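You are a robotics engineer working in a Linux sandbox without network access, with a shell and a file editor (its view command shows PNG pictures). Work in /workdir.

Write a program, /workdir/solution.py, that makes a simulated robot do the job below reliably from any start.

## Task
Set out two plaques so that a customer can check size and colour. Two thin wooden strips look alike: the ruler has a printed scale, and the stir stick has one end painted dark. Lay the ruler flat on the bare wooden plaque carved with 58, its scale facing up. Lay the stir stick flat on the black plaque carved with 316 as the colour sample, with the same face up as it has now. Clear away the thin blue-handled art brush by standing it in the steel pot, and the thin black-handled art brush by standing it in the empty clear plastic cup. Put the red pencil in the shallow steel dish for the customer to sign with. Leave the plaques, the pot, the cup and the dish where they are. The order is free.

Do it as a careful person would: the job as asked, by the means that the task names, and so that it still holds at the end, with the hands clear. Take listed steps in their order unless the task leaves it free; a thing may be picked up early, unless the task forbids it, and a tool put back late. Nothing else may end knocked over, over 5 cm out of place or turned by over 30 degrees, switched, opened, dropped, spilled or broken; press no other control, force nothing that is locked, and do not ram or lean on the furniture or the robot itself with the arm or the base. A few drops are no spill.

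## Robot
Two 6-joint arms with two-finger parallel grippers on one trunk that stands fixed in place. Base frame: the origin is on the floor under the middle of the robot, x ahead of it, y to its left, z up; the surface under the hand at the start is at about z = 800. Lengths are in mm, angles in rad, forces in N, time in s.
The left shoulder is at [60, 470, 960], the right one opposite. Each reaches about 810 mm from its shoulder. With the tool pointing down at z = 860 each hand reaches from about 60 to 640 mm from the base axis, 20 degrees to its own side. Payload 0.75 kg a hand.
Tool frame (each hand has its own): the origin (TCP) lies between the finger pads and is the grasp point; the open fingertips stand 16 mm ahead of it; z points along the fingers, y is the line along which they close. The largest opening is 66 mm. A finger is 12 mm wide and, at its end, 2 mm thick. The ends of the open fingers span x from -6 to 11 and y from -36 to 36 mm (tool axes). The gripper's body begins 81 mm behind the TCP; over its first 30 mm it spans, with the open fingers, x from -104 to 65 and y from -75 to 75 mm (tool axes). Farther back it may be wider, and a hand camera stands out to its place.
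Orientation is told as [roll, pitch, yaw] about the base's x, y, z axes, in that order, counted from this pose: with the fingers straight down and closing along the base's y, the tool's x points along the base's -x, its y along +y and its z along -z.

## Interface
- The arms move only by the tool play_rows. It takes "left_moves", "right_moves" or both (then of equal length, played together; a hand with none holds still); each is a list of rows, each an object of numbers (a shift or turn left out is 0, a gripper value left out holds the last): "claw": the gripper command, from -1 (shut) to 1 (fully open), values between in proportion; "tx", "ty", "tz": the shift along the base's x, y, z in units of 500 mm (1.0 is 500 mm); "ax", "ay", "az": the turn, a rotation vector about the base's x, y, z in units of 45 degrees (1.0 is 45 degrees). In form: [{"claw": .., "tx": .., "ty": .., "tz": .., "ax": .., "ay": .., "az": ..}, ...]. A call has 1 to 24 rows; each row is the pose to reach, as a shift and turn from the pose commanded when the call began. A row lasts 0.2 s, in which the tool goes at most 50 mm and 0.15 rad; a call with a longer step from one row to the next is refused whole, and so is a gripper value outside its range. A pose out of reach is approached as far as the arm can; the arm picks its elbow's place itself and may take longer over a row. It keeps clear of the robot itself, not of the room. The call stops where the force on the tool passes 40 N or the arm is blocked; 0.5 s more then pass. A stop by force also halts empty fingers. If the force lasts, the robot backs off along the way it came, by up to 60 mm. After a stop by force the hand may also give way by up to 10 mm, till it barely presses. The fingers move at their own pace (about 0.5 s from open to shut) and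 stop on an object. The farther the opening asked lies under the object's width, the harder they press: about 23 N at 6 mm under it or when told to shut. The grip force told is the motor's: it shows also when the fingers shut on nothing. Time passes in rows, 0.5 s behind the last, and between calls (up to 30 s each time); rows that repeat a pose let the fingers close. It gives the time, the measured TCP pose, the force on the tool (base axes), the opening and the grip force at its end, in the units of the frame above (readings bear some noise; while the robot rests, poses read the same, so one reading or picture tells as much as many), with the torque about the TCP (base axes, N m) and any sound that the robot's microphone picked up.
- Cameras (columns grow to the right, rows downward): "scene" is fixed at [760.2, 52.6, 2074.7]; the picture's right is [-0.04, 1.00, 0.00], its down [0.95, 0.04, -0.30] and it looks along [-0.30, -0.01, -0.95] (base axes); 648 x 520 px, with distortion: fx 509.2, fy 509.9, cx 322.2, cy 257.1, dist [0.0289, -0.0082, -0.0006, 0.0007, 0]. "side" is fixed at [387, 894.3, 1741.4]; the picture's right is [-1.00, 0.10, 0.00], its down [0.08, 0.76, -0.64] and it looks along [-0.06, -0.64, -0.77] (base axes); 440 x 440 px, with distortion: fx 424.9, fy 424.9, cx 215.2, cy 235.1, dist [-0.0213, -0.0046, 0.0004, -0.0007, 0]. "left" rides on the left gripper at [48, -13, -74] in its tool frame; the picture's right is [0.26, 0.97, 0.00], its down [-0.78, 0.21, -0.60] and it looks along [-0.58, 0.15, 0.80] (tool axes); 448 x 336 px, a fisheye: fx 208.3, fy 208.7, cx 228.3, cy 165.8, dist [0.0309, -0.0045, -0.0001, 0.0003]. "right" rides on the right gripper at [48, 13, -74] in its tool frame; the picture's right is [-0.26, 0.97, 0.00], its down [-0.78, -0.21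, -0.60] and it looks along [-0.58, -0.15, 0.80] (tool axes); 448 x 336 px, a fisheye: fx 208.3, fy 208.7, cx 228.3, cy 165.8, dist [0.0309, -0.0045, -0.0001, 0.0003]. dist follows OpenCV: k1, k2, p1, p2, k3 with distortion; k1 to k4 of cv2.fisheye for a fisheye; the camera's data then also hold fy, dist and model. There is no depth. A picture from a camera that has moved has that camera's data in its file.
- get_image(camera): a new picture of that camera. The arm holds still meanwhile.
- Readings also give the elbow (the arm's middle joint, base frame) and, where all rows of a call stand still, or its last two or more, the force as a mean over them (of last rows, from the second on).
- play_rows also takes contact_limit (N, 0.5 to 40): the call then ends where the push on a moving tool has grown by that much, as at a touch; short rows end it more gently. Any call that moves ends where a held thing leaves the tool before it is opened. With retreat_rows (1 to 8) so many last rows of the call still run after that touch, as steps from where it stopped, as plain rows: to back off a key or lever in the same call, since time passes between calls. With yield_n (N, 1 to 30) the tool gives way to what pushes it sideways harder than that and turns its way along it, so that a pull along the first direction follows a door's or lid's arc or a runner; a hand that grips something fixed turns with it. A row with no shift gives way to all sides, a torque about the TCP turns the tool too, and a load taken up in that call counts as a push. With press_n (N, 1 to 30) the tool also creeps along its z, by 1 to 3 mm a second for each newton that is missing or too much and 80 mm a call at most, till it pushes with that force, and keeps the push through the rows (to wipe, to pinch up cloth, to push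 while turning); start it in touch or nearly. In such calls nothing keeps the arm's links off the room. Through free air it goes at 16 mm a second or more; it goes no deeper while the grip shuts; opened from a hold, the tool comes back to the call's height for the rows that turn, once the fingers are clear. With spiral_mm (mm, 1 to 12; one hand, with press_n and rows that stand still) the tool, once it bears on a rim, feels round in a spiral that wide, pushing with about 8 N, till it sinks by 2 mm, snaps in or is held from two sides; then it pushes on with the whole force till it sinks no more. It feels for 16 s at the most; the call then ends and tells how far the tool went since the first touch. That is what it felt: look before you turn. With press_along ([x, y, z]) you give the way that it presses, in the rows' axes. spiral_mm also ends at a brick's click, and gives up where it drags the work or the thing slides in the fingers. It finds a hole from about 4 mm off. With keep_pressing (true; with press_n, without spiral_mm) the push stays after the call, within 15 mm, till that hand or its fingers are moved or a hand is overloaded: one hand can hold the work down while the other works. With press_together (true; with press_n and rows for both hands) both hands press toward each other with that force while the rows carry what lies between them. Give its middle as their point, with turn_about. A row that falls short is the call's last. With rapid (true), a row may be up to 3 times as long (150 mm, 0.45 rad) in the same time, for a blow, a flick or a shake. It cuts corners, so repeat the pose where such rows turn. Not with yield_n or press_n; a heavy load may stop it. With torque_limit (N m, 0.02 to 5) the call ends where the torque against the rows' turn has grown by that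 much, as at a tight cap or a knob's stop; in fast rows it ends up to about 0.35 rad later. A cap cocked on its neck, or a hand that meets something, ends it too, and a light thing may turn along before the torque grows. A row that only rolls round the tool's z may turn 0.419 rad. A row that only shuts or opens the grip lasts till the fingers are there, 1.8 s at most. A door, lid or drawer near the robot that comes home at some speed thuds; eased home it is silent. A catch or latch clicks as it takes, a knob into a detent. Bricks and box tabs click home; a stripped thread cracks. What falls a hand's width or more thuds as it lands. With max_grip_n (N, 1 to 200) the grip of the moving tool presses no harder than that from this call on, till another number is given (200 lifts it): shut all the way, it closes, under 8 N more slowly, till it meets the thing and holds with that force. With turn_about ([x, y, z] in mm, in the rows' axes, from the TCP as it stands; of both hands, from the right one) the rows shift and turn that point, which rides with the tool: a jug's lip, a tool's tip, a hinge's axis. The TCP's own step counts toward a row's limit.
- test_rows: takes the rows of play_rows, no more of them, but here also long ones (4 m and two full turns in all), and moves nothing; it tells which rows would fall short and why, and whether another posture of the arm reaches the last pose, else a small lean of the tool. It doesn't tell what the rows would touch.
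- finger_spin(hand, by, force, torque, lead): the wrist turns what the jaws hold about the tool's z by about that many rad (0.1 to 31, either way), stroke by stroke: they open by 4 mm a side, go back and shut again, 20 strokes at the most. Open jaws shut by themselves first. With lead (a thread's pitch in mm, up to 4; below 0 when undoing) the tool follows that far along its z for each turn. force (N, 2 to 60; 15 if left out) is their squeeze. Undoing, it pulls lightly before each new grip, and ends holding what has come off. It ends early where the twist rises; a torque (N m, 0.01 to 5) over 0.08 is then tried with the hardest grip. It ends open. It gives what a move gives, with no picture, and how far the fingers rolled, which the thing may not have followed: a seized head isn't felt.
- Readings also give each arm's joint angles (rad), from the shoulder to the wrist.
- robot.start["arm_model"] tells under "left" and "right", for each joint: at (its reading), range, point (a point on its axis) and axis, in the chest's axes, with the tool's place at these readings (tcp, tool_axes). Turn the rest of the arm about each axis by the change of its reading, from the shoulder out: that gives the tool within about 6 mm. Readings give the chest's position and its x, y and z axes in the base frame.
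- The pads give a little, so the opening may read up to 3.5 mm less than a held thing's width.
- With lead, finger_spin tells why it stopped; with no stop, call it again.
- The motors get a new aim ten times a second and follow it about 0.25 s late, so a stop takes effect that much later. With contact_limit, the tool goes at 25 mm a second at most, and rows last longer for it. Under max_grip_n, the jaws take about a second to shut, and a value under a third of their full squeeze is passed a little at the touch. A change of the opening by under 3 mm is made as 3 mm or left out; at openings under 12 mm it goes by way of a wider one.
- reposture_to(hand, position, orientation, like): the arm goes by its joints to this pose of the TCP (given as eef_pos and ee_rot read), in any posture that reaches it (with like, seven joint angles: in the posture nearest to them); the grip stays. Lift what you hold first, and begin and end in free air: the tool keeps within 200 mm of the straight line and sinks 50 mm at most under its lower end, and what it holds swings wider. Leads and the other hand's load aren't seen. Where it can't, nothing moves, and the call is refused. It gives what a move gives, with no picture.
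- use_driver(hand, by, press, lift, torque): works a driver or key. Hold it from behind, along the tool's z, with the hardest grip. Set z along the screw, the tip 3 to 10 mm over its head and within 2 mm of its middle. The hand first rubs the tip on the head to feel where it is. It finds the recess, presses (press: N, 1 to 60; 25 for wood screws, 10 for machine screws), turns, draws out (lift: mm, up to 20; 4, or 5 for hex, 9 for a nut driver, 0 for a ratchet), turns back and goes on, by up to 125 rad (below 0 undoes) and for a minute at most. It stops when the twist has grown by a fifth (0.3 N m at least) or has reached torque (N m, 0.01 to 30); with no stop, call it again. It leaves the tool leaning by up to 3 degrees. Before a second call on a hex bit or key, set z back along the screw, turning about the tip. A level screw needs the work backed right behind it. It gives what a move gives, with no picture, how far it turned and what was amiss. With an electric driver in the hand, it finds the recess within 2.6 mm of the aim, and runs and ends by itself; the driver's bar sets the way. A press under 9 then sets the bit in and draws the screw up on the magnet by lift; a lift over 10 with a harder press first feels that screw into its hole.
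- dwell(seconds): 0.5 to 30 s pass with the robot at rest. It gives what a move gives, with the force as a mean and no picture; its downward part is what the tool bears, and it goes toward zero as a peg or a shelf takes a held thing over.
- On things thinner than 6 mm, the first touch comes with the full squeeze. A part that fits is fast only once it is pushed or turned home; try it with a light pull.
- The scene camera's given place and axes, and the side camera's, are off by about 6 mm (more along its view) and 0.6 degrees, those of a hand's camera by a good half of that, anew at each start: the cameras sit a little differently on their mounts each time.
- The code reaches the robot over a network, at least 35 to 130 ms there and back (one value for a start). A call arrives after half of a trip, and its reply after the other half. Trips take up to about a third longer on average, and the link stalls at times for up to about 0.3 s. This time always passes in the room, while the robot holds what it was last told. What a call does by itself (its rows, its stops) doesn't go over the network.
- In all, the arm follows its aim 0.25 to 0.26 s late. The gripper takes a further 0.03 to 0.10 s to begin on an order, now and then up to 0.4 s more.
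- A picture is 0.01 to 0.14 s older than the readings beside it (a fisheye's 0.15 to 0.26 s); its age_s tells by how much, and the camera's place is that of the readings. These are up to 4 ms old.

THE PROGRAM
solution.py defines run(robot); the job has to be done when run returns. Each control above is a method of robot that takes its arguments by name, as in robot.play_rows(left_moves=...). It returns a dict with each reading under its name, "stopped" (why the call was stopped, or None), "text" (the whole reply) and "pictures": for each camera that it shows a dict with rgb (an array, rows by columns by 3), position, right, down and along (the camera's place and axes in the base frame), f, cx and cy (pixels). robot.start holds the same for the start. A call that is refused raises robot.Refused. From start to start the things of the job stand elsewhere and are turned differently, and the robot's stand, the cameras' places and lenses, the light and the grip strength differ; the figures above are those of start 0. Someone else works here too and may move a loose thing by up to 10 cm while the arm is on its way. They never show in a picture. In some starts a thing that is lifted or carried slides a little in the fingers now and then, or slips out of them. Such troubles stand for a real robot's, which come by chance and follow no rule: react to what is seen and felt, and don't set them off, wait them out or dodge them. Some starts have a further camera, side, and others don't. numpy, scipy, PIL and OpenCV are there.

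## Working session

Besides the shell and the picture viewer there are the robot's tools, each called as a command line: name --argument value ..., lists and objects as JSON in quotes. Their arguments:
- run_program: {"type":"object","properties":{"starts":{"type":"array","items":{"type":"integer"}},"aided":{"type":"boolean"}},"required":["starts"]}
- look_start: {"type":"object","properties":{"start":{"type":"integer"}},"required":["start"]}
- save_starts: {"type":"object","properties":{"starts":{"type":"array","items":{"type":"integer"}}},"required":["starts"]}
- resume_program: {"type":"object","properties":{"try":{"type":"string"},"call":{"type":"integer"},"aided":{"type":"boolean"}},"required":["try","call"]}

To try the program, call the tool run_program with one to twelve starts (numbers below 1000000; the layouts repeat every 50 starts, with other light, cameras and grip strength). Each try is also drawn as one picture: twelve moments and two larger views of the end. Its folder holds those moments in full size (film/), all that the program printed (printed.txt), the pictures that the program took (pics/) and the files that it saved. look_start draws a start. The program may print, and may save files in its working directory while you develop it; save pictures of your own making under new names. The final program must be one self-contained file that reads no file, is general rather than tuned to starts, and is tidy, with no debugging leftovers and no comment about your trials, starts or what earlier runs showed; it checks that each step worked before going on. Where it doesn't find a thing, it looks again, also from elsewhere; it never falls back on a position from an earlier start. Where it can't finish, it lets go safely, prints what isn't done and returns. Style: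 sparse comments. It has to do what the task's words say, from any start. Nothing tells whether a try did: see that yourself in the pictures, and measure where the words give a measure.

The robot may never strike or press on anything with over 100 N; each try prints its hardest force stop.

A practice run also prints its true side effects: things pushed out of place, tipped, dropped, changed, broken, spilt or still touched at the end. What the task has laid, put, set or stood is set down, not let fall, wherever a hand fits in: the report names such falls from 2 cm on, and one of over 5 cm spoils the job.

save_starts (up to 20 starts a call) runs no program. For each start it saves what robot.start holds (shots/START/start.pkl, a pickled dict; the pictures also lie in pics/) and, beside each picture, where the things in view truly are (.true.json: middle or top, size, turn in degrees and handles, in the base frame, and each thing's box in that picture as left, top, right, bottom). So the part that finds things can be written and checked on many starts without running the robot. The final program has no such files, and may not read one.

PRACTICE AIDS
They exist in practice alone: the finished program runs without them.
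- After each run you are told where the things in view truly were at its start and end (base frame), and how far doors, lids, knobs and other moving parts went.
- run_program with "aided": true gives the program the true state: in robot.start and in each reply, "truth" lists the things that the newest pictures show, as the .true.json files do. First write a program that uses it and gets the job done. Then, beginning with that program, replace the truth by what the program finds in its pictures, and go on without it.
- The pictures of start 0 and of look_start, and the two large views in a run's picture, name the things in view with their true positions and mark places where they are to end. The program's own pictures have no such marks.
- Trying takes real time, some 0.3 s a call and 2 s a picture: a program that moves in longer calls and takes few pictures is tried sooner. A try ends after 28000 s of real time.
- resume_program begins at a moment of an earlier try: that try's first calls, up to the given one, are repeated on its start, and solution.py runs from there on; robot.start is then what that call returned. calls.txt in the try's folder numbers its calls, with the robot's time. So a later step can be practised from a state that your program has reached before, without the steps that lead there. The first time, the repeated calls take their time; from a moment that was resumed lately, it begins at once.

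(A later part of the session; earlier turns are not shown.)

```bash
cd /workdir; cat src/g_job.py
```

```text
# ---------------------------------------------------------------- the job

TARGETS = {"ruler": "bare plaque", "stir stick": "black plaque", "pencil": "dish", "blue brush": "pot", "black brush": "cup"}
LOOKOUTS = [(hand, Pose([x, -y * side, 1090], DOWN)) for x, y in ((280, 400), (330, 150)) for hand, side in SIDE.items()]
MOST_SETBACKS, MOST_ROUNDS = 7, 40


class Job:
    def __init__(self, robot):
        self.robot = robot
        start = robot.start
        self.world = World({hand: read_pose(start, hand).inverse() @ View(start["pictures"][hand]).pose for hand in SIDE})
        self.things = self.world.things
        self.targets = {self.things[name]: self.things[target] for name, target in TARGETS.items()}
        self.arms = {hand: Arm(robot, self.world, hand) for hand in SIDE}
        self.planner = Planner(self.world)
        self.top = None
        self.last_seen, self.taken_at = {}, {}
        self.practised, self.in_place, self.handled, self.sought = set(), set(), set(), set()

    # ------------------------------------------------------------ looking

    def picture(self, camera):
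        view = View(self.robot.get_image(camera=camera)["pictures"][camera])
        if camera in SIDE:
            self.world.moved(camera, view.pose @ self.world.mounts[camera].inverse())
        return view

    def look(self, camera):
        return self.world.look(camera, self.picture(camera))

    def find(self, things, camera, view, top, shown=None):
        """Searches a picture for the things and checks their outlines; those that aren't there lose their pose."""
        found = top.long_things([thing for thing in things if not isinstance(thing, Vessel)], shown)
        found.update({thing.name: top.vessel(thing) for thing in things if isinstance(thing, Vessel)})
        for thing in things:
            score, *place = found[thing.name]
            thing.pose, thing.settled = None, False
            if score > 0.35:
                self.world.put(thing, place, self.world.seat(thing, place) if thing in self.handled else FLAT)
        seen = self.world.look(camera, view) if things else None
        for thing in things:
            if seen[thing.name].refutes(0.45 if found[thing.name][0] < 0.7 else 0.2, 8):
                thing.pose = None

    def trace(self, thing, view):
        """Tells from what has changed since a thing was last seen whether it is in its place now, or where else."""
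        target, now, share = self.targets[thing], self.top.view, 0
        earlier, footprint = self.last_seen[thing]
        if target.pose:
            poses = target.pose @ target.resting_poses(thing)
            shares = now.changes(earlier, poses.place(thing.balls()[0][4:] * [1, 0.6, 1])).mean(-1)
            share, resting = shares.max(), poses[shares.argmax()]
        if share < 0.6 or not thing.settled:
            shown = np.maximum(now.changes(earlier, self.top.points(TABLE + 3)), footprint)
            self.find([thing], "scene", view, self.top, shown)
        if share < 0.6 or thing.pose and not thing.settled and not target.holds(thing):
            self.in_place.discard(thing)
            return
        self.in_place.add(thing)
        if thing.settled or isinstance(thing, Rod) or self.planner.setbacks[thing] > 3:
            thing.pose, thing.settled = resting, True
        elif not thing.pose:
            # A strip that fell onto its plaque is taken up again and laid down properly.
            self.world.put(thing, [*resting.p[:2], resting.yaw], Pose(resting.p * UP, np.eye(3)))

    def survey(self):
        """Brings what is known of every thing up to date, with the arms out of the scene camera's way."""
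        self.park()
        world, view = self.world, self.picture("scene")
        seen = world.look("scene", view)
        self.top = TopView(world.true_view("scene", view))
        astray = [thing for thing in [*self.targets.values(), *self.targets]
                  if thing not in world.held.values() and not is_there(seen, thing, 0.7 if thing in self.targets else 0.45)]
        for axis, name in enumerate(("near edge", "side edge")):
            border = None if self.things[name].pose else self.top.border(axis)
            if border:
                world.put(self.things[name], border[0])
                self.things[name].length = border[1]
        self.find([thing for thing in astray if thing not in self.last_seen], "scene", view, self.top)
        for thing in astray:
            if thing in self.last_seen:
                self.trace(thing, view)
        for thing in self.targets:
            if thing.pose and not thing.settled and thing.seat.p[2] < TABLE + 1:
                self.last_seen[thing] = view, thing.distance(self.top.points(TABLE + 3)) < 28
        if set(self.lost()) - self.sought and not any(world.held.values()):
            self.look_around()
        self.sought = set(self.lost())

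    def lost(self):
        return [thing for thing in [*self.targets.values(), *self.targets] if not thing.pose]

    def look_around(self):
        for hand, lookout in LOOKOUTS:
            if self.lost():
                self.travel(self.arms[hand], lookout, 66)
                view = self.picture(hand)
                self.world.look(hand, view)
                top = TopView(self.world.true_view(hand, view))
                shown = self.world.sight(hand, top.view)(top.points(TABLE).reshape(-1, 3)).reshape(top.seen.shape)
                self.find(self.lost(), hand, view, top, shown)
                self.park()

    def confirm(self, hand, thing):
        state = self.world.state()
        self.world.loosen(thing.name, [2, 2, 0.005])
        if not is_there(self.look(hand), thing, 0.6):
            self.world.restore(state)
            raise Setback(f"the {thing.name} is not where it was")

    def check_delivery(self, hand, target):
        thing, seen = self.world.held[hand], self.look(hand)
        if target in self.targets.values():
            if seen[thing.name].refutes(0.35, 8) or seen[thing.name, "ends"].refutes(0.25, 3):
                raise Setback(f"the {thing.name} has shifted in the fingers")
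            if seen[target.name].refutes(0.35, 15) or self.look("scene")[target.name].refutes(0.35, 6):
                raise Setback(f"the {target.name} is not where it was")

    # ------------------------------------------------------------ moving

    def travel(self, arm, pose, opening=None):
        stops = self.planner.route(arm.hand, pose, max(arm.opening, opening or 0))
        arm.follow(stops, 28 if self.world.held[arm.hand] else 42, opening)

    def park(self):
        for hand, arm in self.arms.items():
            if not arm.is_at(PARKED[hand], 30):
                self.travel(arm, PARKED[hand], None if self.world.held[hand] else 66)

    def approach(self, plan, opening):
        """Comes down on a thing step by step, looking at it on the way, until the fingertips touch."""
        arm, thing = self.arms[plan.hand], plan.thing

        def above(height):
            return (thing.pose @ plan.grasp).shifted(height * UP)

        if plan.hand not in self.practised:
            self.travel(arm, raised(plan.hand, above(0), TABLE + 220), jaw_gap(thing))
            self.confirm(plan.hand, thing)
            self.practised.add(plan.hand)
        self.travel(arm, raised(plan.hand, above(0), above(HOVER).p[2]), opening)
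        self.confirm(plan.hand, thing)
        arm.settle(above(35), 4)
        for _ in range(3):
            arm.settle(above(11), 1.3)
            self.confirm(plan.hand, thing)
            if arm.is_at(above(11), 2.2):
                break
        self.handled.add(thing)
        self.in_place.discard(thing)
        arm.touch(above(0))

    def drag(self, plan):
        arm = self.arms[plan.hand]
        self.approach(plan, 0)
        arm.follow([arm.tool] + between(arm.tool, arm.tool.shifted(plan.entry), 10), step=4, pressing=True, **LIGHT_PUSH)
        arm.slide(arm.tool.shifted(45 * UP), 10)

    def pick(self, plan):
        arm, thing = self.arms[plan.hand], plan.thing
        self.approach(plan, jaw_gap(thing))
        arm.set_opening(0, **LIGHT_PUSH)
        if not 0.45 * thing.width < arm.opening < thing.width + 4:
            raise Setback(f"the fingers did not get hold of the {thing.name}")
        self.world.take(plan.hand, thing)
        self.taken_at[plan.hand] = arm.tool
        arm.slide(arm.tool.shifted(35 * UP), 10)
        self.look(plan.hand)

    def deliver(self, plan):
        hand, thing, target = plan.hand, plan.thing, plan.target
        arm, world = self.arms[hand], self.world

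        def on_way(share):
            return target.pose @ plan.goal.shifted(share * plan.entry) @ world.grip(hand).inverse()

        self.travel(arm, on_way(1))
        self.check_delivery(hand, target)
        if isinstance(target, Vessel):
            arm.settle(on_way(1), 3)
            arm.settle(on_way(0.4), 3)
            self.check_delivery(hand, target)
            arm.settle(on_way(0.12), 2, tries=3)
            arm.settle(on_way(0), 2.5, tries=2)
        else:
            arm.settle(on_way(0.4), 3)
            arm.settle(on_way(0), 1.5, tries=3)
        self.let_go(arm)
        if target in self.targets.values():
            thing.settled = True
        else:
            world.put(thing, [*thing.pose.p[:2], thing.pose.yaw])
        arm.slide(arm.tool.shifted(-50 * arm.tool.R[:, 2]), 12)

    def let_go(self, arm):
        thing, self.world.held[arm.hand] = self.world.held[arm.hand], None
        arm.set_opening(thing.width + (11 if isinstance(thing, Slab) else 20))

    def back_off(self):
        """After a setback: frees the fingers of whatever they have caught, and lifts the hands."""
        for hand, arm in self.arms.items():
            if arm.tool.p[2] < TABLE + 250:
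                if not self.world.held[hand] and arm.opening > 2:
                    arm.set_opening(arm.opening + 10 * arm.squeezing)
                arm.slide(raised(hand, arm.tool, arm.tool.p[2] + 60), 10)

    # ------------------------------------------------------------ deciding

    def next_plan(self):
        planner = self.planner
        for hand, thing in self.world.held.items():
            if thing:
                target = self.targets[thing]
                again = target.pose and planner.setbacks[thing] in (1, 3)
                return again and planner.onward(hand, target) or planner.set_down(hand, self.top, shoulder(hand) * [6, 0.7, 0.8])
        waiting = [thing for thing, target in self.targets.items()
                   if thing.pose and target.pose and not thing.settled and planner.setbacks[thing] < MOST_SETBACKS]
        plans = []
        for thing in sorted(waiting, key=lambda thing: planner.setbacks[thing] // 3):
            plans.append(planner.plan(thing, self.targets[thing], self.top))
            if plans[-1] and plans[-1].cost < 22:
                break
        return cheapest(plans)

    def carry_out(self, plan):
        if plan.drag:
            return self.drag(plan)
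        if not self.world.held[plan.hand]:
            self.pick(plan)
            plan = self.planner.onward(plan.hand, plan.target) or self.planner.set_down(plan.hand, self.top, plan.thing.pose.p)
        if not plan:
            raise Setback("there is nowhere to take what the hand holds")
        self.deliver(plan)

    def work(self):
        for _ in range(MOST_ROUNDS):
            plan = None
            try:
                self.survey()
                plan = self.next_plan()
                if not plan:
                    break
                self.carry_out(plan)
            except (Setback, np.linalg.LinAlgError) as setback:
                print(f"Trying again: {setback}.")
                self.planner.setbacks[plan and plan.thing] += 1
                with contextlib.suppress(Setback):
                    self.back_off()

    def wind_up(self):
        """Lays what a hand still holds back where it was taken from, and clears the hands away."""
        for hand, arm in self.arms.items():
            if self.world.held[hand]:
                with contextlib.suppress(Setback):
                    self.travel(arm, self.taken_at[hand].shifted(35 * UP))
                    arm.settle(self.taken_at[hand].shifted(3 * UP), 2)
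                    self.let_go(arm)
        with contextlib.suppress(Setback):
            self.back_off()
            self.park()


def is_there(seen, thing, share):
    return seen[thing.name].confirms(share, 8) and not seen[thing.name, "ends"].refutes(0.25, 3)


def run(robot):
    job = Job(robot)
    job.work()
    job.wind_up()
    for thing, target in job.targets.items():
        if thing not in job.in_place:
            print(f"Not done: the {thing.name} is not in its place at the {target.name}.")
```

```bash
cd /workdir; cat src/d_world.py src/f_arm.py
```

```text
# ---------------------------------------------------------------- what is known, refined by every picture

def spread(shift_mm, turn_degrees):
    return np.r_[np.broadcast_to(shift_mm, 3), np.radians(np.broadcast_to(turn_degrees, 3))]


@dataclasses.dataclass
class Match:
    """How much of an outline was found in a picture, and how much of it should have been in view."""

    found: float = 0.0
    expected: float = 0.0

    def confirms(self, share, least):
        return self.expected >= least and self.found >= share * self.expected

    def refutes(self, share, least):
        return self.expected >= least and self.found < share * self.expected


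class World:
    """A Kalman filter over the things' poses, the cameras' mounts and the errors of the arms' readings."""

    ARM = np.r_[np.radians([1.3, 0.4, 0.4, 4.0, 2.4, 2.8]), 7, 7, 3]
    DRIFT = spread(1.6, 0.35)
    IN_HAND = spread([2.0, 0.25, 1.0], [2.5, 1.2, 0.4])
    CREEP = spread([1.5, 0.05, 0.5], [0.5, 0.7, 0.1])
    SLIDE = spread([9, 0.05, 2], [1, 9, 0.1])
    FOUND = np.array([5.0, 5.0, 0.03])
    UNSTEADY = np.array([0.3, 0.3, 0.001])

    def __init__(self, mounts):
        self.things = make_things()
        self.mounts = mounts
        self.readings, self.openings, self.grips = {}, {}, {}
        self.held = dict.fromkeys(SIDE)
        sigmas = {"scene": spread([5, 5, 10], 0.5), "fringe": [0.25]}
        for hand in SIDE:
            sigmas.update({(hand, "arm"): self.ARM, (hand, "drift"): self.DRIFT,
                           (hand, "mount"): spread(3.2, 0.2), (hand, "grip"): self.IN_HAND})
        sigmas.update(dict.fromkeys(self.things, self.FOUND))
        ends = np.cumsum([len(sigma) for sigma in sigmas.values()])
        self.at = {key: slice(end - len(sigma), end) for (key, sigma), end in zip(sigmas.items(), ends)}
        self.x = np.zeros(ends[-1])
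        self.P = np.diag(np.concatenate(list(sigmas.values())) ** 2)
        self.rng = np.random.default_rng(0)
        # The joints' offsets mostly cancel at the fingertips where the tool points down.
        for hand, place in itertools.product(SIDE, ([350, 400, 900], [450, 150, 900])):
            rows = self.error_rows(hand, joints_for(hand, Pose(np.multiply(place, [1, -SIDE[hand], 1]), DOWN)))
            self.measure(rows[:3], np.zeros(3), 5.0)

    def measure(self, rows, surprise, noise):
        gain = self.P @ rows.T @ np.linalg.inv(rows @ self.P @ rows.T + noise ** 2 * np.eye(len(rows)))
        self.x = self.x + gain @ surprise
        self.P = self.P - gain @ rows @ self.P

    def reset(self, key, value, sigma):
        part = self.at[key]
        self.x[part] = value
        self.P[part, :] = self.P[:, part] = 0
        self.P[part, part] = np.diag(np.square(sigma))

    def loosen(self, key, sigma):
        self.P[self.at[key], self.at[key]] += np.diag(np.square(sigma))

    def state(self):
        return self.x.copy(), self.P.copy()

    def restore(self, state):
        self.x, self.P = state[0].copy(), state[1].copy()
        self.refresh()

    def put(self, thing, place, seat=FLAT):
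        """Starts to follow a thing at (x, y, yaw)."""
        self.reset(thing.name, place, self.FOUND)
        thing.seat, thing.settled = seat, False
        thing.pose = Pose([*place[:2], 0], rot_z(place[2])) @ seat

    def seat(self, thing, place):
        """How a fallen thing comes to rest at (x, y, yaw): with its middle as low as what lies under it allows."""
        x, y = combinations(np.linspace(-1, 1, 61) * (thing.length / 2 - 5), np.array([-1, 1]) * max(thing.width / 2 - 5, 0))
        points = Pose([*place[:2], TABLE], rot_z(place[2])).place(vectors(x, y, 0))
        eye, heights = points.mean(0) + 1e5 * UP, np.zeros(len(x))
        for under in self.known():
            beside = isinstance(under, Vessel) and norm(points - under.pose.p).min() > under.foot - 5
            if under is not thing and not isinstance(under, Border) and not beside:
                heights = np.maximum(heights, norm(points - eye) - under.crossing(eye, unit(points - eye)))
        roll = (None, None) if y.any() else (0, 0)
        z, along, across = optimize.linprog([1, 0, 0], -vectors(1, x, y), -heights, bounds=[(0, None), (None, None), roll]).x
        return Pose((TABLE + z) * UP, rot_y(-np.arctan(along)) @ rot_x(np.arctan(across)))

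    def take(self, hand, thing):
        """The jaws centre what they grip, and turn it into line."""
        grip = self.tool(hand).inverse() @ thing.pose
        R = rot_z(-np.arctan(grip.R[1, 0] / grip.R[0, 0])) @ grip.R
        self.held[hand], self.grips[hand] = thing, Pose([grip.p[0], -R[1, 2] * thing.height / 2, grip.p[2]], R)
        self.reset((hand, "grip"), 0, self.IN_HAND)

    def grip(self, hand):
        """The held thing's pose in the tool frame."""
        slide = self.x[self.at[hand, "grip"]]
        return Pose(slide[:3], rot(slide[3:])) @ self.grips[hand]

    def error_rows(self, hand, joints):
        """How the true tool lies off the read one, as a twist that is linear in the state."""
        tools = tool_at(hand, joints + 1e-5 * np.eye(7, 6))
        turns = np.column_stack([tools[6].twist_to(tools[joint]) for joint in range(6)]) * 1e5
        rows = np.zeros((6, len(self.x)))
        rows[:, self.at[hand, "arm"]] = np.hstack([turns, np.eye(6, 3)])
        rows[:, self.at[hand, "drift"]] = np.eye(6)
        return rows

    def joints(self, hand):
        return joints_for(hand, self.readings[hand])

    def tool(self, hand):
        return self.readings[hand].twisted(self.error_rows(hand, self.joints(hand)) @ self.x)

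    def reading_for(self, hand, tool):
        """The joint angles that are read when the tool truly has this pose."""
        joints = joints_for(hand, tool)
        for _ in range(3):
            joints = joints_for(hand, tool.twisted(-self.error_rows(hand, joints) @ self.x))
        return joints

    def known(self):
        return [thing for thing in self.things.values() if thing.pose]

    def lying(self):
        return [thing for thing in self.known() if not thing.settled and thing not in self.held.values()]

    def refresh(self):
        for thing in self.lying():
            x, y, yaw = self.x[self.at[thing.name]]
            thing.pose = Pose([x, y, 0], rot_z(yaw)) @ thing.seat
        for hand, thing in self.held.items():
            if thing:
                thing.pose = self.tool(hand) @ self.grip(hand)

    def moved(self, hand, reading):
        """Part of a reading's error changes with the posture, so what was learnt of it fades along the way."""
        if hand in self.readings:
            twist = self.readings[hand].twist_to(reading)
            keep = np.exp(-norm(twist[:3]) / 500 - norm(twist[3:]) / 2.5)
            part = self.at[hand, "drift"]
            self.x[part] *= keep
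            self.P[part, :] *= keep
            self.P[:, part] *= keep
            self.loosen((hand, "drift"), self.DRIFT * np.sqrt(1 - keep ** 2))
        self.readings[hand] = reading
        self.refresh()

    def arm(self, hand):
        return arm_balls(hand, joints_for(hand, self.tool(hand)), self.openings[hand])

    def true_view(self, camera, view):
        if camera in SIDE:
            return view.at(self.tool(camera) @ self.mounts[camera].twisted(self.x[self.at[camera, "mount"]]))
        return view.at(view.pose.twisted(self.x[self.at[camera]]))

    def sight(self, camera, view):
        """A test that tells which points the camera sees past the arms."""
        arms = [self.arm(hand) for hand in SIDE if hand != camera]
        covered = finger_mask(view, self.tool(camera), self.openings[camera]) if camera in SIDE else None

        def sees(points):
            pixels, offsets = view.project(points), points - view.pose.p
            seen = view.shows(pixels)
            if covered is not None:
                column, row = np.where(seen[:, None], pixels, 0).astype(int).T
                seen &= ~covered[row, column]
            for middles, radii in arms:
                seen &= first_hit(view.pose.p, unit(offsets), middles, radii + 4) > norm(offsets) + 15
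            return seen
        return sees

    def standing_out(self, view, thing, edges):
        """The edge points that nothing hides and that stand out from what lies behind them."""
        offsets = edges.point + 3 * edges.out - view.pose.p
        rays = unit(offsets)
        met = np.min([np.where(rays[:, 2] < -0.15, np.inf, 1e6)] + [
            neighbour.crossing(view.pose.p, rays) for neighbour in self.known() if neighbour is not thing], 0)
        plain = np.isinf(met) | (edges.kind == Edges.MARK) | isinstance(thing, Vessel)
        if thing in self.held.values() or thing.seat.p[2] > TABLE + 1:
            edges.kind[~plain] = Edges.ANY
            plain[:] = True
        return edges[plain & (met > norm(offsets) - 3)]

    def expected(self, camera, view):
        """The edge points that the picture should show, and whose they are."""
        sees, parts, owners = self.sight(camera, view), [], []
        for thing in self.known():
            if not thing.settled and not (thing in self.held.values() and thing is not self.held.get(camera)):
                edges = thing.edges(view)
                parts.append(self.standing_out(view, thing, edges[sees(edges.point)]))
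                owners += [thing.name] * len(parts[-1].point)
        if camera in SIDE and not self.held[camera] and self.openings[camera] > 15:
            tool, tips = self.tool(camera), finger_edges(self.openings[camera])
            parts.append(Edges(tool.place(tips.point), tips.along @ tool.R.T, tips.out @ tool.R.T, tips.mix))
            owners += ["fingers"] * len(tips.point)
        return (Edges.join(parts), np.array(owners)) if owners else (None, None)

    def edge_search(self, camera, view):
        """For every expected edge point its pixel, its normal and how it shifts along that with the state."""
        edges, owners = self.expected(camera, view)
        if edges is None:
            return None
        pixels = view.project(edges.point)
        slopes = np.stack([view.project(edges.point + 0.1 * axis) - pixels for axis in np.eye(3)], -1) * 10
        along = np.einsum("nij,nj->ni", slopes, edges.along)
        normal = unit(along[:, ::-1] * [1, -1])
        normal *= np.sign(dots(np.einsum("nij,nj->ni", slopes, edges.out), normal))[:, None]
        pull = np.einsum("ni,nij->nj", normal, slopes)

        def twist_rows(centre, axes=np.eye(3)):
            return np.hstack([pull @ axes, np.cross(edges.point - centre, pull) @ axes])

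        J = np.zeros((len(pixels), len(self.x)))
        J[:, self.at["fringe"]] = ((edges.kind <= Edges.END) & (owners != "fingers"))[:, None]
        for thing in self.lying():
            J[:, self.at[thing.name]] = twist_rows(thing.pose.p)[:, [0, 1, 5]] * (owners == thing.name)[:, None]
        if camera in SIDE:
            tool, held = self.tool(camera), owners == getattr(self.held[camera], "name", "")
            J -= (twist_rows(tool.p) * ~(held | (owners == "fingers"))[:, None]) @ self.error_rows(camera, self.joints(camera))
            J[:, self.at[camera, "grip"]] = twist_rows(tool.p, tool.R) * held[:, None]
            J[:, self.at[camera, "mount"]] = -twist_rows(view.pose.p, tool.R)
        else:
            J[:, self.at[camera]] = -twist_rows(view.pose.p)
        pixels = pixels + normal * (J[:, self.at["fringe"]] @ self.x[self.at["fringe"]])[:, None]
        return EdgeSearch(view, edges, owners, pixels, normal, along, J, norm(pull))

    def look(self, camera, view):
        """Like fit, but first tries whether a held thing has slid in the fingers."""
        if self.held.get(camera):
            state, part = self.state(), self.at[camera, "grip"]
            self.loosen((camera, "grip"), self.SLIDE)
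            seen = self.fit(camera, view)
            slid = (np.abs(self.x[part] - state[0][part]) > 0.55 * self.SLIDE)[[0, 4]].any()
            if slid and seen[self.held[camera].name].confirms(0.7, 6):
                return seen
            self.restore(state)
            self.loosen((camera, "grip"), self.CREEP)
        return self.fit(camera, view)

    def fit(self, camera, view):
        """Fits the state to a picture. Gives, for each thing in view, how much of its outline was there."""
        self.reset("fringe", 0, [0.25])
        for thing in self.lying():
            self.loosen(thing.name, self.UNSTEADY)
        before, doubt, P = self.x.copy(), self.P, self.P
        inverse = np.linalg.inv(self.P)
        for step, reach in enumerate((None, None, 5, 3, 2, 2)):
            search = self.edge_search(camera, self.true_view(camera, view))
            if search is None:
                self.x = before
                self.refresh()
                return collections.defaultdict(Match)
            if reach is None:
                self.x = self.x + search.best_shift(doubt / 9 ** step, self.rng)
            else:
                offset, firm = search.nearest_edges(reach)
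                change = np.zeros_like(self.x)
                for _ in range(5):
                    agree = firm / (1 + ((offset - search.J @ change) / (search.noise * reach / 2)) ** 2) ** 2
                    weight = agree * search.weight / search.noise ** 2
                    P = np.linalg.inv(inverse + search.J.T @ (weight[:, None] * search.J))
                    change = P @ (search.J.T @ (weight * offset) + inverse @ (before - self.x))
                self.x = self.x + change
            self.refresh()
        self.P = (P + P.T) / 2
        there = firm * (np.abs(offset - search.J @ change) < np.where(search.across, 2.5, 1.6) * search.noise)
        parts = {"all": search.owners != "fingers"}
        for name in self.things:
            parts[name], parts[name, "ends"] = search.owners == name, (search.owners == name) & search.across
        return {key: Match(there[part] @ search.weight[part], search.weight[part].sum()) for key, part in parts.items()}


class EdgeSearch:
    """Looks for the picture's edges across the expected ones."""

    def __init__(self, view, edges, owners, pixels, normal, along, J, scale):
        self.view, self.edges, self.owners = view, edges, owners
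        self.pixels, self.normal, self.along, self.J = pixels, normal, along, J
        self.across = (edges.kind == Edges.END) | (edges.kind == Edges.MARK)
        self.weight = np.where(self.across, 1, np.clip(1.3 * norm(along), 0.02, 1))
        self.noise = np.hypot(np.where(edges.kind >= Edges.FAINT, 0.9, 0.6), 0.25 * scale)

    def strengths(self, reach):
        """Edge strength every half pixel across the outline; 1 is just clear of the picture's grain."""
        offsets = np.arange(-reach - 2, reach + 2.1, 0.5)
        sideways = self.along * np.minimum(2, 2 / np.maximum(norm(self.along)[:, None], 1e-6))
        pixels = self.pixels[:, None] + offsets[:, None] * self.normal[:, None]
        colours = sum(self.view.colours(pixels + k * sideways[:, None]) for k in (-1, -0.5, 0, 0.5, 1)) / 5
        slopes = 2 * ndimage.gaussian_filter1d(colours, 1.6, order=1, axis=1)
        slope, kind = dots(slopes, self.edges.mix[:, None]), self.edges.kind[:, None]
        return offsets, np.select([kind == Edges.ANY, kind == Edges.FAINT, kind == Edges.SIDE],
                                  [norm(slopes) / 5, np.abs(slope) / 0.8, slope / 2.5], slope / 4)

    def best_shift(self, doubt, rng):
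        """A random search along the most doubtful ways of the state, for when the outlines may be far off."""
        root = np.linalg.cholesky(doubt)
        _, sizes, ways = np.linalg.svd(np.sqrt(self.weight / self.weight.sum())[:, None] * self.J @ root, full_matrices=False)
        if sizes[0] < 0.8:
            return 0
        modes = root @ ways[:min(9, (sizes > 0.25).sum())].T
        effect = self.J @ modes
        blur = max(1.0, sizes[0] / 2.5)
        offsets, strength = self.strengths(int(min(45, 4 * sizes[0] + 4)))
        strength = np.clip(strength / 2.5 - 0.2, 0, 1)
        mean, scatter, rows = np.zeros(modes.shape[1]), np.eye(modes.shape[1]), np.arange(len(effect))
        for width in np.geomspace(blur, 0.7, 8):
            wide = ndimage.gaussian_filter1d(ndimage.maximum_filter1d(strength, int(width) * 2 + 1, axis=1), 1.5 * width, axis=1)
            tries = mean + rng.standard_normal((1500, len(mean))) @ np.linalg.cholesky(scatter).T
            index = np.clip(((tries @ effect.T - offsets[0]) * 2 + 0.5).astype(int), 0, len(offsets) - 1)
            score = wide[rows, index] @ self.weight - 0.5 * dots(tries, tries)
            best = tries[np.argsort(-score)[:80]]
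            mean, scatter = best.mean(0), 1.2 * np.atleast_2d(np.cov(best.T)) + 1e-6 * np.eye(len(mean))
        return modes @ mean

    def nearest_edges(self, reach):
        offsets, strength = self.strengths(reach)
        left, middle, right = strength[:, 2:-4], strength[:, 3:-3], strength[:, 4:-2]
        peak = (middle >= left) & (middle > right) & (middle > 1)
        pick = (peak * np.sqrt(np.abs(middle)) * np.exp(-0.5 * (offsets[3:-3] / reach) ** 2)).argmax(1)
        a, b, c = (values[np.arange(len(pick)), pick] for values in (left, middle, right))
        fine = np.clip((a - c) / np.minimum(2 * (a - 2 * b + c), -1e-6), -0.5, 0.5)
        return offsets[3:-3][pick] + fine / 2, peak.any(1).astype(float)


# ---------------------------------------------------------------- moving an arm

LIGHT_PUSH = {"press_n": 4, "press_along": [0, 0, -1]}


def read_pose(reply, hand):
    return Pose(reply[f"{hand}_eef_pos"], Rotation.from_euler("xyz", reply[f"{hand}_ee_rot"]).as_matrix() @ DOWN)


class Arm:
    """Takes the tool to true poses, making up for the joints' offsets, sag and friction."""

    def __init__(self, robot, world, hand):
        self.robot, self.world, self.hand = robot, world, hand
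        self.read(robot.start)
        self.start_anew()

    def start_anew(self):
        self.aim = self.command = self.world.joints(self.hand)
        self.sag, self.way = np.zeros(6), np.zeros(6)

    def read(self, reply):
        self.squeezing = reply[f"{self.hand}_grip_force"] > 5
        self.world.openings[self.hand] = reply[f"{self.hand}_opening"]
        self.world.moved(self.hand, read_pose(reply, self.hand))

    @property
    def tool(self):
        return self.world.tool(self.hand)

    @property
    def opening(self):
        return self.world.openings[self.hand]

    def friction(self, joints):
        """How far each joint trails its command; the shoulder's friction grows with its load."""
        reach = norm((skeleton(self.hand, joints)[1] - shoulder(self.hand))[:2])
        return np.radians([0.17, 0.22 + 0.0015 * reach, 0.35, 0.15, 0.2, 0.2])

    def play(self, commands, opening=None, **options):
        for first in range(0, len(commands), 24):
            start, rows = tool_at(self.hand, self.command), []
            for joints in commands[first:first + 24]:
                twist = start.twist_to(tool_at(self.hand, joints)) / np.repeat([500, np.pi / 4], 3)
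                rows.append(dict(zip(("tx", "ty", "tz", "ax", "ay", "az"), twist.tolist())))
            if opening is not None:
                rows[0]["claw"] = float(np.clip(opening / 33 - 1, -1, 1))
            try:
                reply = self.robot.play_rows(**{f"{self.hand}_moves": rows}, **options)
            except self.robot.Refused as refusal:
                raise Setback(f"the {self.hand} arm refused a move: {refusal}") from refusal
            self.command = joints
            self.read(reply)
            stopped = reply["stopped"] or ("a pose was out of reach" if "out of reach" in reply["text"] else "")
            if stopped:
                self.start_anew()
            thing = self.world.held[self.hand]
            if thing and (self.opening < 0.45 * thing.width or "left the tool" in stopped):
                self.world.held[self.hand] = None
                raise Setback(f"the {thing.name} slipped out of the fingers")
            if stopped:
                raise Setback(f"the {self.hand} arm did not finish a move ({stopped})")

    def follow(self, poses, step=20, opening=None, pressing=False, **options):
        stops = [self.command]
        self.aim = self.aim if pressing else self.world.joints(self.hand)
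        for pose in poses:
            aim = np.clip(self.world.reading_for(self.hand, pose), *JOINT_ENDS)
            self.way = np.where(np.abs(aim - self.aim) > 0.003, np.sign(aim - self.aim), self.way)
            self.aim = aim
            stops.append(aim + self.sag + self.way * self.friction(aim))
        self.play(np.vstack([sweep(self.hand, stops, step, step / 330), stops[-1]]), opening, **options)
        if not pressing:
            self.sag = self.sag + self.aim - self.world.joints(self.hand)

    def slide(self, pose, step=20):
        self.follow(between(self.tool, pose, 30), step)

    def is_at(self, pose, tolerance):
        twist = self.tool.twist_to(pose)
        return (norm(twist[:2]) < tolerance and abs(twist[2]) < 1.5 * tolerance and norm(twist[3:]) < tolerance / 110)

    def settle(self, pose, tolerance, tries=5):
        for _ in range(tries):
            if not self.is_at(pose, tolerance):
                self.slide(pose)

    def touch(self, pose):
        """Goes down to the pose and feels on until the fingertips bear lightly."""
        self.follow([pose.shifted(1.5 * UP)], step=6)
        for _ in range(4):
            before = self.tool.p[2]
            self.play([self.command] * 4, **LIGHT_PUSH)
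            if before - self.tool.p[2] < 1:
                break

    def set_opening(self, opening, **options):
        self.play([self.command] * 3, opening, **options)
```

```bash
cd /workdir; cat src/b_things.py src/c_search.py
```

```text
# ---------------------------------------------------------------- the things and their outlines

# Colour mixes in which a thing is darker than the table.
WARM, COLD, RED, GREY = np.array([[-0.6, 0, 1], [1, 0, -0.4], [-0.2, 1, 0], [0.25, 0.25, 0.25]])
FLAT = Pose(TABLE * UP, np.eye(3))


class Edges:
    """Points on an outline, with its direction, the way out of the thing and the mix that shows it.

    An edge is a SIDE or an END against the table, a MARK within the thing, FAINT or against ANY ground.
    """

    FIELDS = ("point", "along", "out", "mix", "kind")
    SIDE, END, MARK, FAINT, ANY = range(5)

    def __init__(self, point, along, out, mix, kind=SIDE):
        count = len(point)
        self.point, self.along, self.out, self.mix = (np.broadcast_to(v, (count, 3)) for v in (point, along, out, mix))
        self.kind = np.broadcast_to(kind, count).copy()

    def __getitem__(self, chosen):
        return Edges(*(getattr(self, field)[chosen] for field in self.FIELDS))

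    @staticmethod
    def join(parts):
        return Edges(*(np.concatenate([getattr(part, field) for part in parts]) for field in Edges.FIELDS))


class Thing:
    """Its x is its long axis and its origin is at its foot; seat is its height and tilt where it lies."""

    faint = False

    def __init__(self, name):
        self.name = name
        self.pose = None
        self.seat = FLAT
        self.settled = False


class Slab(Thing):
    def __init__(self, name, length, width, height, jagged=0):
        super().__init__(name)
        self.length, self.width, self.height, self.jagged = length, width, height, jagged

    def edges(self, view):
        eye, x, y = view.pose.p, self.pose.R[:, 0], self.pose.R[:, 1]
        sides = [(x, y, self.length - 2 * self.jagged, self.width, Edges.SIDE)]
        if not self.jagged:
            sides.append((y, x, self.width, self.length, Edges.END))
        parts = []
        for (along, across, length, width, kind), sign in itertools.product(sides, (-1, 1)):
            middle = self.pose.p + sign * across * width / 2
            if (eye - middle) @ across * sign < 0:
                middle = middle + self.height * self.pose.R[:, 2]
            spots = np.linspace(5 - length / 2, length / 2 - 5, int(length / 6))
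            parts.append(Edges(middle + np.outer(spots, along), along, sign * across, WARM, kind))
        return Edges.join(parts)

    def distance(self, points):
        half = np.array([self.length, self.width, self.height]) / 2
        beyond = np.abs(self.pose.local(points) - half * UP) - half
        return norm(np.maximum(beyond, 0)) + np.minimum(beyond.max(-1), 0)

    def crossing(self, eye, rays):
        eye, rays = self.pose.local(eye), rays @ self.pose.R
        reach = (np.linspace(0, self.height, 3) - eye[2]) / np.minimum(rays[:, 2:], -0.01)
        spots = np.abs(eye[:2] + reach[..., None] * rays[:, None, :2])
        return np.where((spots < np.array([self.length, self.width]) / 2 + 1.5).all(-1), reach, np.inf).min(1)

    def balls(self):
        x, y = combinations(np.linspace(-0.5, 0.5, 21) * (self.length - 4), np.array([-0.5, 0.5]) * (self.width - 4))
        return vectors(x, y, self.height / 2), np.full(len(x), self.height / 2)

    def holds(self, thing):
        return self.spans(self.pose.local(thing.pose.place(thing.balls()[0])))

    def spans(self, points):
        return (np.abs(points[..., :2]) < [self.length / 2 - 8, self.width / 2 - 2]).all((-1, -2))

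    def resting_poses(self, thing):
        """The ways, in its own frame, in which a strip can lie wholly on this plaque."""
        x, y, yaw = combinations(np.linspace(-40, 40, 9), np.linspace(-48, 48, 25), np.radians(np.linspace(-16, 16, 17)))
        poses = Pose(vectors(x, y, self.height), rot_z(yaw))
        return poses[self.spans(poses.place(thing.balls()[0]))]


class Rod(Thing):
    """profile: (place, radius) pairs; plain: spans of even colour; rings: (place, way out) where one ends."""

    def __init__(self, name, profile, plain, rings):
        super().__init__(name)
        self.spots, self.radii = np.array(profile, float).T
        self.plain, self.rings = plain, rings
        self.length = self.spots[-1] - self.spots[0]
        self.width = self.height = 2 * self.radii.max()

    def radius(self, spot):
        return np.interp(spot, self.spots, self.radii)

    def axis(self, spots):
        return self.pose.place(np.outer(spots, [1, 0, 0]) + UP * self.height / 2)

    def edges(self, view):
        eye, x, parts = view.pose.p, self.pose.R[:, 0], []
        for start, end, mix in self.plain:
            spots = np.linspace(start, end, max(7, int((end - start) / 6)))
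            middle = self.axis(spots)
            across = unit(np.cross(x, middle - eye))
            blur = 1.3 * norm(middle - eye) / view.focal[0]
            radius = (self.radius(spots) ** 4 + blur ** 4) ** 0.25
            for out in (across, -across):
                parts.append(Edges(middle + out * radius[:, None], x, out, mix))
        for spot, sign, mix in self.rings:
            middle = self.axis([spot])[0]
            across = unit(np.cross(x, middle - eye))
            points = middle + np.outer([-0.35, 0, 0.35], across) * self.radius(spot) + np.cross(x, across) * self.radius(spot) * 0.85
            parts.append(Edges(points, across * 0.2, sign * x, mix, Edges.END if spot == self.spots[0] else Edges.MARK))
        return Edges.join(parts)

    def distance(self, points):
        local = self.pose.local(points) - UP * self.height / 2
        spot = np.clip(local[..., 0], self.spots[0], self.spots[-1])
        local[..., 0] -= spot
        return norm(local) - self.radius(spot)

    def crossing(self, eye, rays):
        spots = np.arange(self.spots[0], self.spots[-1], 3.0)
        return first_hit(eye, rays, self.axis(spots), self.radius(spots) + 2)

    def balls(self):
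        spots = np.linspace(self.spots[0], self.spots[-1], 21)
        return vectors(spots, 0, self.height / 2), self.radius(spots)


class Vessel(Thing):
    def __init__(self, name, foot, rim, height, clear=False):
        super().__init__(name)
        self.foot, self.rim, self.height, self.faint = foot, rim, height, clear
        self.length = self.width = 2 * rim

    def edges(self, view):
        parts = []
        for radius, height in [(self.rim, self.height)] + [(self.foot, 0)] * self.faint:
            angles = np.linspace(0, 2 * np.pi, int(radius * 1.1), endpoint=False)
            out = np.column_stack([np.cos(angles), np.sin(angles), 0 * angles])
            ring = Edges(self.pose.p + radius * out + height * UP, np.cross(UP, out), out, GREY, Edges.FAINT if self.faint else Edges.SIDE)
            parts.append(ring[unit(view.pose.p - ring.point)[:, 2] > 0.35])
        return Edges.join(parts)

    def distance(self, points):
        local = np.asarray(points) - self.pose.p
        beside = vectors(norm(local[..., :2]) - self.foot, local[..., 2])
        wall = np.array([self.rim - self.foot, self.height])
        return norm(beside - np.clip(beside @ wall / (wall @ wall), 0, 1)[..., None] * wall)

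    def crossing(self, eye, rays):
        shares = np.linspace(0, 1, 12)
        reach = (TABLE + self.height * shares - eye[2]) / np.minimum(rays[:, 2:], -0.01)
        radial = norm(eye[:2] + reach[..., None] * rays[:, None, :2] - self.pose.p[:2])
        return np.where((radial < self.foot + (self.rim - self.foot) * shares + 1.5) & (reach > 0), reach, np.inf).min(1)

    def holds(self, thing):
        return norm(thing.pose.place(thing.balls()[0])[:, :2] - self.pose.p[:2]).min() < self.foot - 5

    def resting_poses(self, thing):
        """The ways, in its own frame, in which a rod can lean on this vessel's rim."""
        heading, skew, inset = combinations(np.radians(np.arange(0, 360, 2)), np.linspace(-0.6, 0.6, 9), (3, 14, 28))
        foot = rot_z(heading + skew)[..., 0] * (inset - self.foot)[:, None] + 4 * UP
        way = unit(rot_z(heading) @ np.array([self.rim - 4, 0, self.height + 3]) - foot)
        R = rot_z(np.arctan2(way[:, 1], way[:, 0])) @ rot_y(-np.arcsin(way[:, 2]))
        return Pose(foot + R @ np.array([thing.length / 2, 0, -thing.height / 2]), R)


class Border(Thing):
    """An edge of the table, which lies on its +y side."""

    height = 0
    length = 0

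    def edges(self, view):
        spots = np.arange(-self.length / 2, self.length / 2, 9.0)
        edges = Edges(self.pose.place(np.outer(spots, [1, 0, 0])), self.pose.R[:, 0], self.pose.R[:, 1], GREY)
        return edges[np.full(len(spots), self.pose.local(view.pose.p)[1] > 0)]

    def crossing(self, eye, rays):
        reach = (TABLE - eye[2]) / np.minimum(rays[:, 2], -0.01)
        return np.where(self.pose.local(eye + reach[:, None] * rays)[:, 1] < 1.5, reach, np.inf)


def make_things():
    brush = [(-112, 1.1), (-82, 2.2), (-42, 3.2), (-2, 4.0), (23, 4.4), (38, 4.2), (51, 3.3), (82.5, 2.8), (90, 3.6), (100, 2.6), (112, 0.9)]
    pencil = [(-88.5, 3.5), (72.5, 3.5), (88.5, 0.6)]

    def art_brush(name, mix):
        return Rod(name, brush, [(-104, 48, mix), (86, 106, WARM)], [(-112, -1, mix), (51, 1, mix), (82.5, -1, WARM)])

    things = [
        Slab("ruler", 312, 34, 3), Slab("stir stick", 300, 27, 4),
        Slab("bare plaque", 399, 130, 19, jagged=32), Slab("black plaque", 399, 130, 19, jagged=32),
        art_brush("blue brush", COLD), art_brush("black brush", GREY),
        Rod("pencil", pencil, [(-58, 70, WARM)], [(-64, -1, RED), (72.5, 1, RED)]),
        Vessel("pot", 40, 40, 105), Vessel("cup", 35, 46.5, 85, clear=True), Vessel("dish", 64, 74.5, 41),
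        Border("near edge"), Border("side edge")]
    return {thing.name: thing for thing in things}


def finger_edges(opening):
    """The outline of both fingertips as the hand's camera sees it, in the tool frame."""
    parts = []
    for sign in (-1, 1):
        corners = (np.array([[15, 15.55, -15], [8.6, 2.75, 16], [8.3, 0.2, 16.3], [-1.16, 0.2, 16.3], [-13.9, 3.6, -20]])
                   + [0, opening / 2, 0]) * [1, sign, 1]
        for start, end, count, out in ((0, 1, 8, [1, sign, 0.5]), (2, 3, 4, [0, -sign, 0]), (3, 4, 8, [0, -sign, 0])):
            a, b = corners[start], corners[end]
            points = a + np.outer(np.linspace(0.15, 0.85, count), b - a)
            parts.append(Edges(points, unit(b - a), unit(np.array(out, float)), GREY))
    return Edges.join(parts)


def finger_mask(view, tool, opening):
    """Pixels that the fingers may cover."""
    mask = np.zeros(view.rgb.shape[:2], np.uint8)
    for sign in (-1, 1):
        hull = np.array([[8.6, 0, 16.3], [-1.2, 0, 16.3], [8.6, 3, 16], [15, 16, -15], [21, 28, -32], [27, 45, -45],
                         [24, 60, -70], [-14, 3, -20], [-26, 5, -55], [-30, 5, -80], [20, 0, -50], [0, 50, -90]])
        pixels = view.project(tool.place((hull + [0, opening / 2, 0]) * [1, sign, 1]))
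        cv2.fillConvexPoly(mask, cv2.convexHull(pixels.round().astype(np.int32)), 1)
    return cv2.dilate(mask, np.ones((9, 9), np.uint8)) > 0


# ---------------------------------------------------------------- finding the things from above

class TopView:
    """The table as seen straight from above, in colours relative to its own white."""

    CELL = 2.5
    XS, YS = np.arange(150, 880, CELL), np.arange(-800, 780, CELL)
    GRID = np.stack(np.meshgrid(XS, YS, indexing="ij"), -1)

    def __init__(self, view):
        self.view = view
        rgb, self.seen = self.level(TABLE + 3)
        self.white = self.fit_white(rgb)
        self.rgb = np.where(self.seen[..., None], rgb / self.white, 0.5).astype(np.float32)
        red, green, blue = np.moveaxis(self.rgb, -1, 0)
        self.bare = (self.rgb.min(-1) > 0.72) & (np.ptp(self.rgb, axis=-1) < 0.1)

    def points(self, height):
        return np.dstack([self.GRID, np.full(self.GRID.shape[:2], height)])

    def level(self, height):
        pixels = self.view.project(self.points(height))
        return self.view.colours(pixels), self.view.shows(pixels, 1)

    def fit_white(self, rgb):
        x, y = np.moveaxis((self.GRID - self.GRID.mean((0, 1))) / 700, -1, 0)
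        terms = np.stack([1 + 0 * x, x, y, x * x, x * y, y * y], -1)
        few, colours = terms[::4, ::4][self.seen[::4, ::4]], rgb[::4, ::4][self.seen[::4, ::4]]
        white = np.median(colours[colours.min(1) >= np.percentile(colours.min(1), 65)], 0)
        for tolerance in (0.2, 0.1, 0.06):
            table = (np.abs(colours / white - 1) < tolerance).all(1)
            factors = np.linalg.lstsq(few[table], colours[table], rcond=None)[0]
            white = few @ factors
        return np.maximum(terms @ factors, 20)

    def cell(self, points):
        index = np.round((np.asarray(points)[..., :2] - self.GRID[0, 0]) / self.CELL).astype(int)
        return tuple(np.moveaxis(np.clip(index, 0, np.array(self.seen.shape) - 1), -1, 0))

    def room(self, thing):
        """How far it is from each cell to anything but bare table and that thing."""
        own = thing.distance(self.points(TABLE)) < 10
        return ndimage.distance_transform_edt(ndimage.binary_closing(self.bare | own, np.ones((4, 4)))) * self.CELL

    def border(self, axis):
        """The line where the table begins along x (0) or y (1): its middle, direction and length."""
        table = np.moveaxis(ndimage.binary_opening(self.bare, np.ones((9, 9))), axis, 0)
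        grid, seen = np.moveaxis(self.GRID, axis, 0), np.moveaxis(self.seen, axis, 0)
        first, lines = table.argmax(0), np.arange(table.shape[1])
        real = (first > 2) & seen[np.maximum(first - 3, 0), lines]
        points = grid[first, lines][real]
        if len(points) < 60:
            return None
        best = np.zeros(len(points), bool)
        for a, b in np.random.default_rng(0).choice(len(points), (60, 2)):
            way = unit(points[b] - points[a])
            near = np.abs((points - points[a]) @ [-way[1], way[0]]) < 4
            if abs(way[1 - axis]) > 0.9 and near.sum() > best.sum():
                best = near
        if best.sum() < 60:
            return None
        way = np.linalg.svd(points[best] - points[best].mean(0), full_matrices=False)[2][0]
        way *= np.sign(-way[1] if axis == 0 else way[0])
        reach = np.percentile((points[best] - points[best].mean(0)) @ way, [2, 98])
        middle = points[best].mean(0) + way * reach.mean()
        return np.r_[middle, np.arctan2(way[1], way[0])], np.ptp(reach)

    def long_things(self, things, shown=None):
        """The best (score, x, y, yaw) for plaques, strips and rods; cells that are not shown count as bare."""
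        rgb = self.rgb if shown is None else 1 + shown[..., None] * (self.rgb - 1)
        layers = np.dstack([rgb, 0.4 * ramp(self.GRID[..., 0], 730, 790)]).astype(np.float32)
        rows, columns = self.seen.shape
        best = {thing.name: (-np.inf,) for thing in things}
        eye = self.view.pose.p
        for degrees in np.arange(0, 180, 3.0) if things else ():
            c, s = np.cos(np.radians(degrees)), np.sin(np.radians(degrees))
            size = np.array([abs(c) * rows + abs(s) * columns, abs(s) * rows + abs(c) * columns]).astype(int)
            back = np.array([[s, c, 0], [c, -s, 0]])
            back[:, 2] = np.array([columns, rows]) / 2 - back[:, :2] @ size / 2
            *colours, out_of_reach = cv2.split(cv2.warpAffine(
                layers, back, tuple(size.tolist()), flags=cv2.INTER_LINEAR | cv2.WARP_INVERSE_MAP, borderValue=(0.5,) * 4))
            patterns = Patterns(colours, self.CELL)
            for thing in things:
                for half_turns, score in enumerate(patterns.scores(thing.name)):
                    _, top, _, spot = cv2.minMaxLoc(score - out_of_reach)
                    yaw = np.radians(degrees + 180 * half_turns)
                    if thing.pose and thing.name == "stir stick":
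                        top += 0.04 * np.cos(yaw - thing.pose.yaw)
                    if top > best[thing.name][0]:
                        place = self.GRID[0, 0] + (back @ np.r_[spot, 1])[::-1] * self.CELL
                        place += (eye[:2] - place) * (0.7 * thing.height - 3) / (eye[2] - TABLE)
                        best[thing.name] = (top, *place, yaw)
        return best

    def vessel(self, vessel):
        """The best (score, x, y, yaw) for a round thing, from its rim and the shade inside it."""
        rgb = (self.level(TABLE + vessel.height)[0] / self.white).astype(np.float32)
        grey = cv2.GaussianBlur(rgb.mean(-1), (0, 0), 0.8)
        slope = [cv2.Sobel(grey, cv2.CV_32F, *order, scale=1 / 8) for order in ((0, 1), (1, 0))]
        full = 0.012 if vessel.faint else 0.05
        votes, angles = np.zeros_like(grey), np.linspace(0, 2 * np.pi, 48, endpoint=False)
        for c, s in zip(np.cos(angles).tolist(), np.sin(angles).tolist()):
            outward, around = slope[0] * c + slope[1] * s, np.abs(slope[1] * c - slope[0] * s)
            vote = ramp((np.abs(outward) if vessel.faint else outward) - 1.5 * around, 0, full)
            votes += shift(vote, s * vessel.rim / self.CELL, c * vessel.rim / self.CELL) / len(angles)
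        disc = cv2.getStructuringElement(cv2.MORPH_ELLIPSE, (int(1.8 * vessel.rim / self.CELL) | 1,) * 2).astype(np.float32)

        def inside(image):
            return cv2.filter2D(image, -1, disc / disc.sum())

        shade = inside(grey)
        if vessel.faint:
            spread = np.sqrt(np.maximum(inside(grey ** 2) - shade ** 2, 0))
            fits = ramp(shade, 0.6, 0.72) * ramp(shade, 1.0, 0.96) * ramp(spread, 0.17, 0.11)
        else:
            fits = ramp(shade, 0.95, 0.8) * ramp(shade, 0.12, 0.2)
        _, top, _, (column, row) = cv2.minMaxLoc(votes * fits * ramp(inside(np.ptp(rgb, axis=-1)), 0.16, 0.1))
        return top, self.XS[row], self.YS[column], 0.0


def shift(image, right, down):
    """The image as read so many pixels to the right and down."""
    matrix = np.array([[1, 0, right], [0, 1, down]], float)
    return cv2.warpAffine(image, matrix, image.shape[1::-1], flags=cv2.INTER_LINEAR | cv2.WARP_INVERSE_MAP,
                          borderMode=cv2.BORDER_REPLICATE)


class Patterns:
    """How well each long thing matches a top view, lying along its rows."""

    def __init__(self, colours, cell):
        self.cell = cell
        self.red, self.green, self.blue = colours

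    def wood(self):
        return ramp((self.red - self.blue) / (self.red + 0.1), 0.07, 0.17) * ramp(self.red, 0.35, 0.55)

    def dark(self):
        return ramp(self.red, 0.7, 0.45)

    def warm_line(self):
        return self.line(self.red - self.blue, 0.11)

    def blue_line(self):
        return self.line(self.blue - self.red, 0.07)

    def box(self, image, start, end, width=0, aside=0):
        size = round(abs(end - start) / self.cell) | 1, round(width / self.cell) | 1
        mean = image if size == (1, 1) else cv2.blur(image, size, borderType=cv2.BORDER_CONSTANT)
        return np.roll(mean, (-round(aside / self.cell), -round((start + end) / 2 / self.cell)), (0, 1))

    def band(self, image, width, flank):
        return self.box(image, 0, 0, width) - (self.box(image, 0, 0, 0, flank) + self.box(image, 0, 0, 0, -flank)) / 2

    def line(self, image, full):
        flanks = np.maximum(self.box(image, 0, 0, 0, 8), self.box(image, 0, 0, 0, -8))
        return ramp(cv2.dilate(image, np.ones((2, 1))) - flanks, 0.2 * full, full)

    def two_parts(self, first, first_span, second, second_span, share):
        return [share * self.box(first, *way * np.array(first_span)) + (1 - share) * self.box(second, *way * np.array(second_span))
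                for way in (1, -1)]

    def scores(self, name):
        """One map, or one for each way round if the ends are unlike."""
        box = self.box
        if name == "ruler":
            beyond = np.maximum(self.wood, self.dark)
            ends = box(beyond, 160, 180, 27) + box(beyond, -180, -160, 27)
            return [box(self.band(self.wood, 27, 25), -156, 156) - 0.15 * ends]
        if name == "stir stick":
            return self.two_parts(self.band(self.wood, 20, 21), (-150, 62), self.band(self.dark, 20, 21), (68, 150), 0.6)
        if name == "bare plaque":
            ends = box(self.wood, 183, 225, 120) + box(self.wood, -225, -183, 120)
            return [box(self.band(self.wood, 120, 73), -183, 183) - 0.15 * ends]
        if name == "black plaque":
            solid = np.maximum(self.dark, self.wood)
            ends = np.minimum(box(self.dark, 125, 183, 120), box(self.dark, -183, -125, 120))
            digits = ramp(box(self.wood, -100, 100, 100), 0.05, 0.2)
            return [(box(self.band(solid, 120, 73), -183, 183) + ends + digits) / 3]
        if name == "pencil":
            return self.two_parts(self.line(self.red - self.green, 0.09), (-64, 72), self.warm_line, (73, 83), 0.94)
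        if name == "blue brush":
            handle = self.blue_line
        else:
            handle = self.line(1 - self.red, 0.3) * (1 - self.blue_line) * (1 - self.warm_line)
        return self.two_parts(handle, (-105, 51), self.warm_line, (84, 106), 0.75)
```

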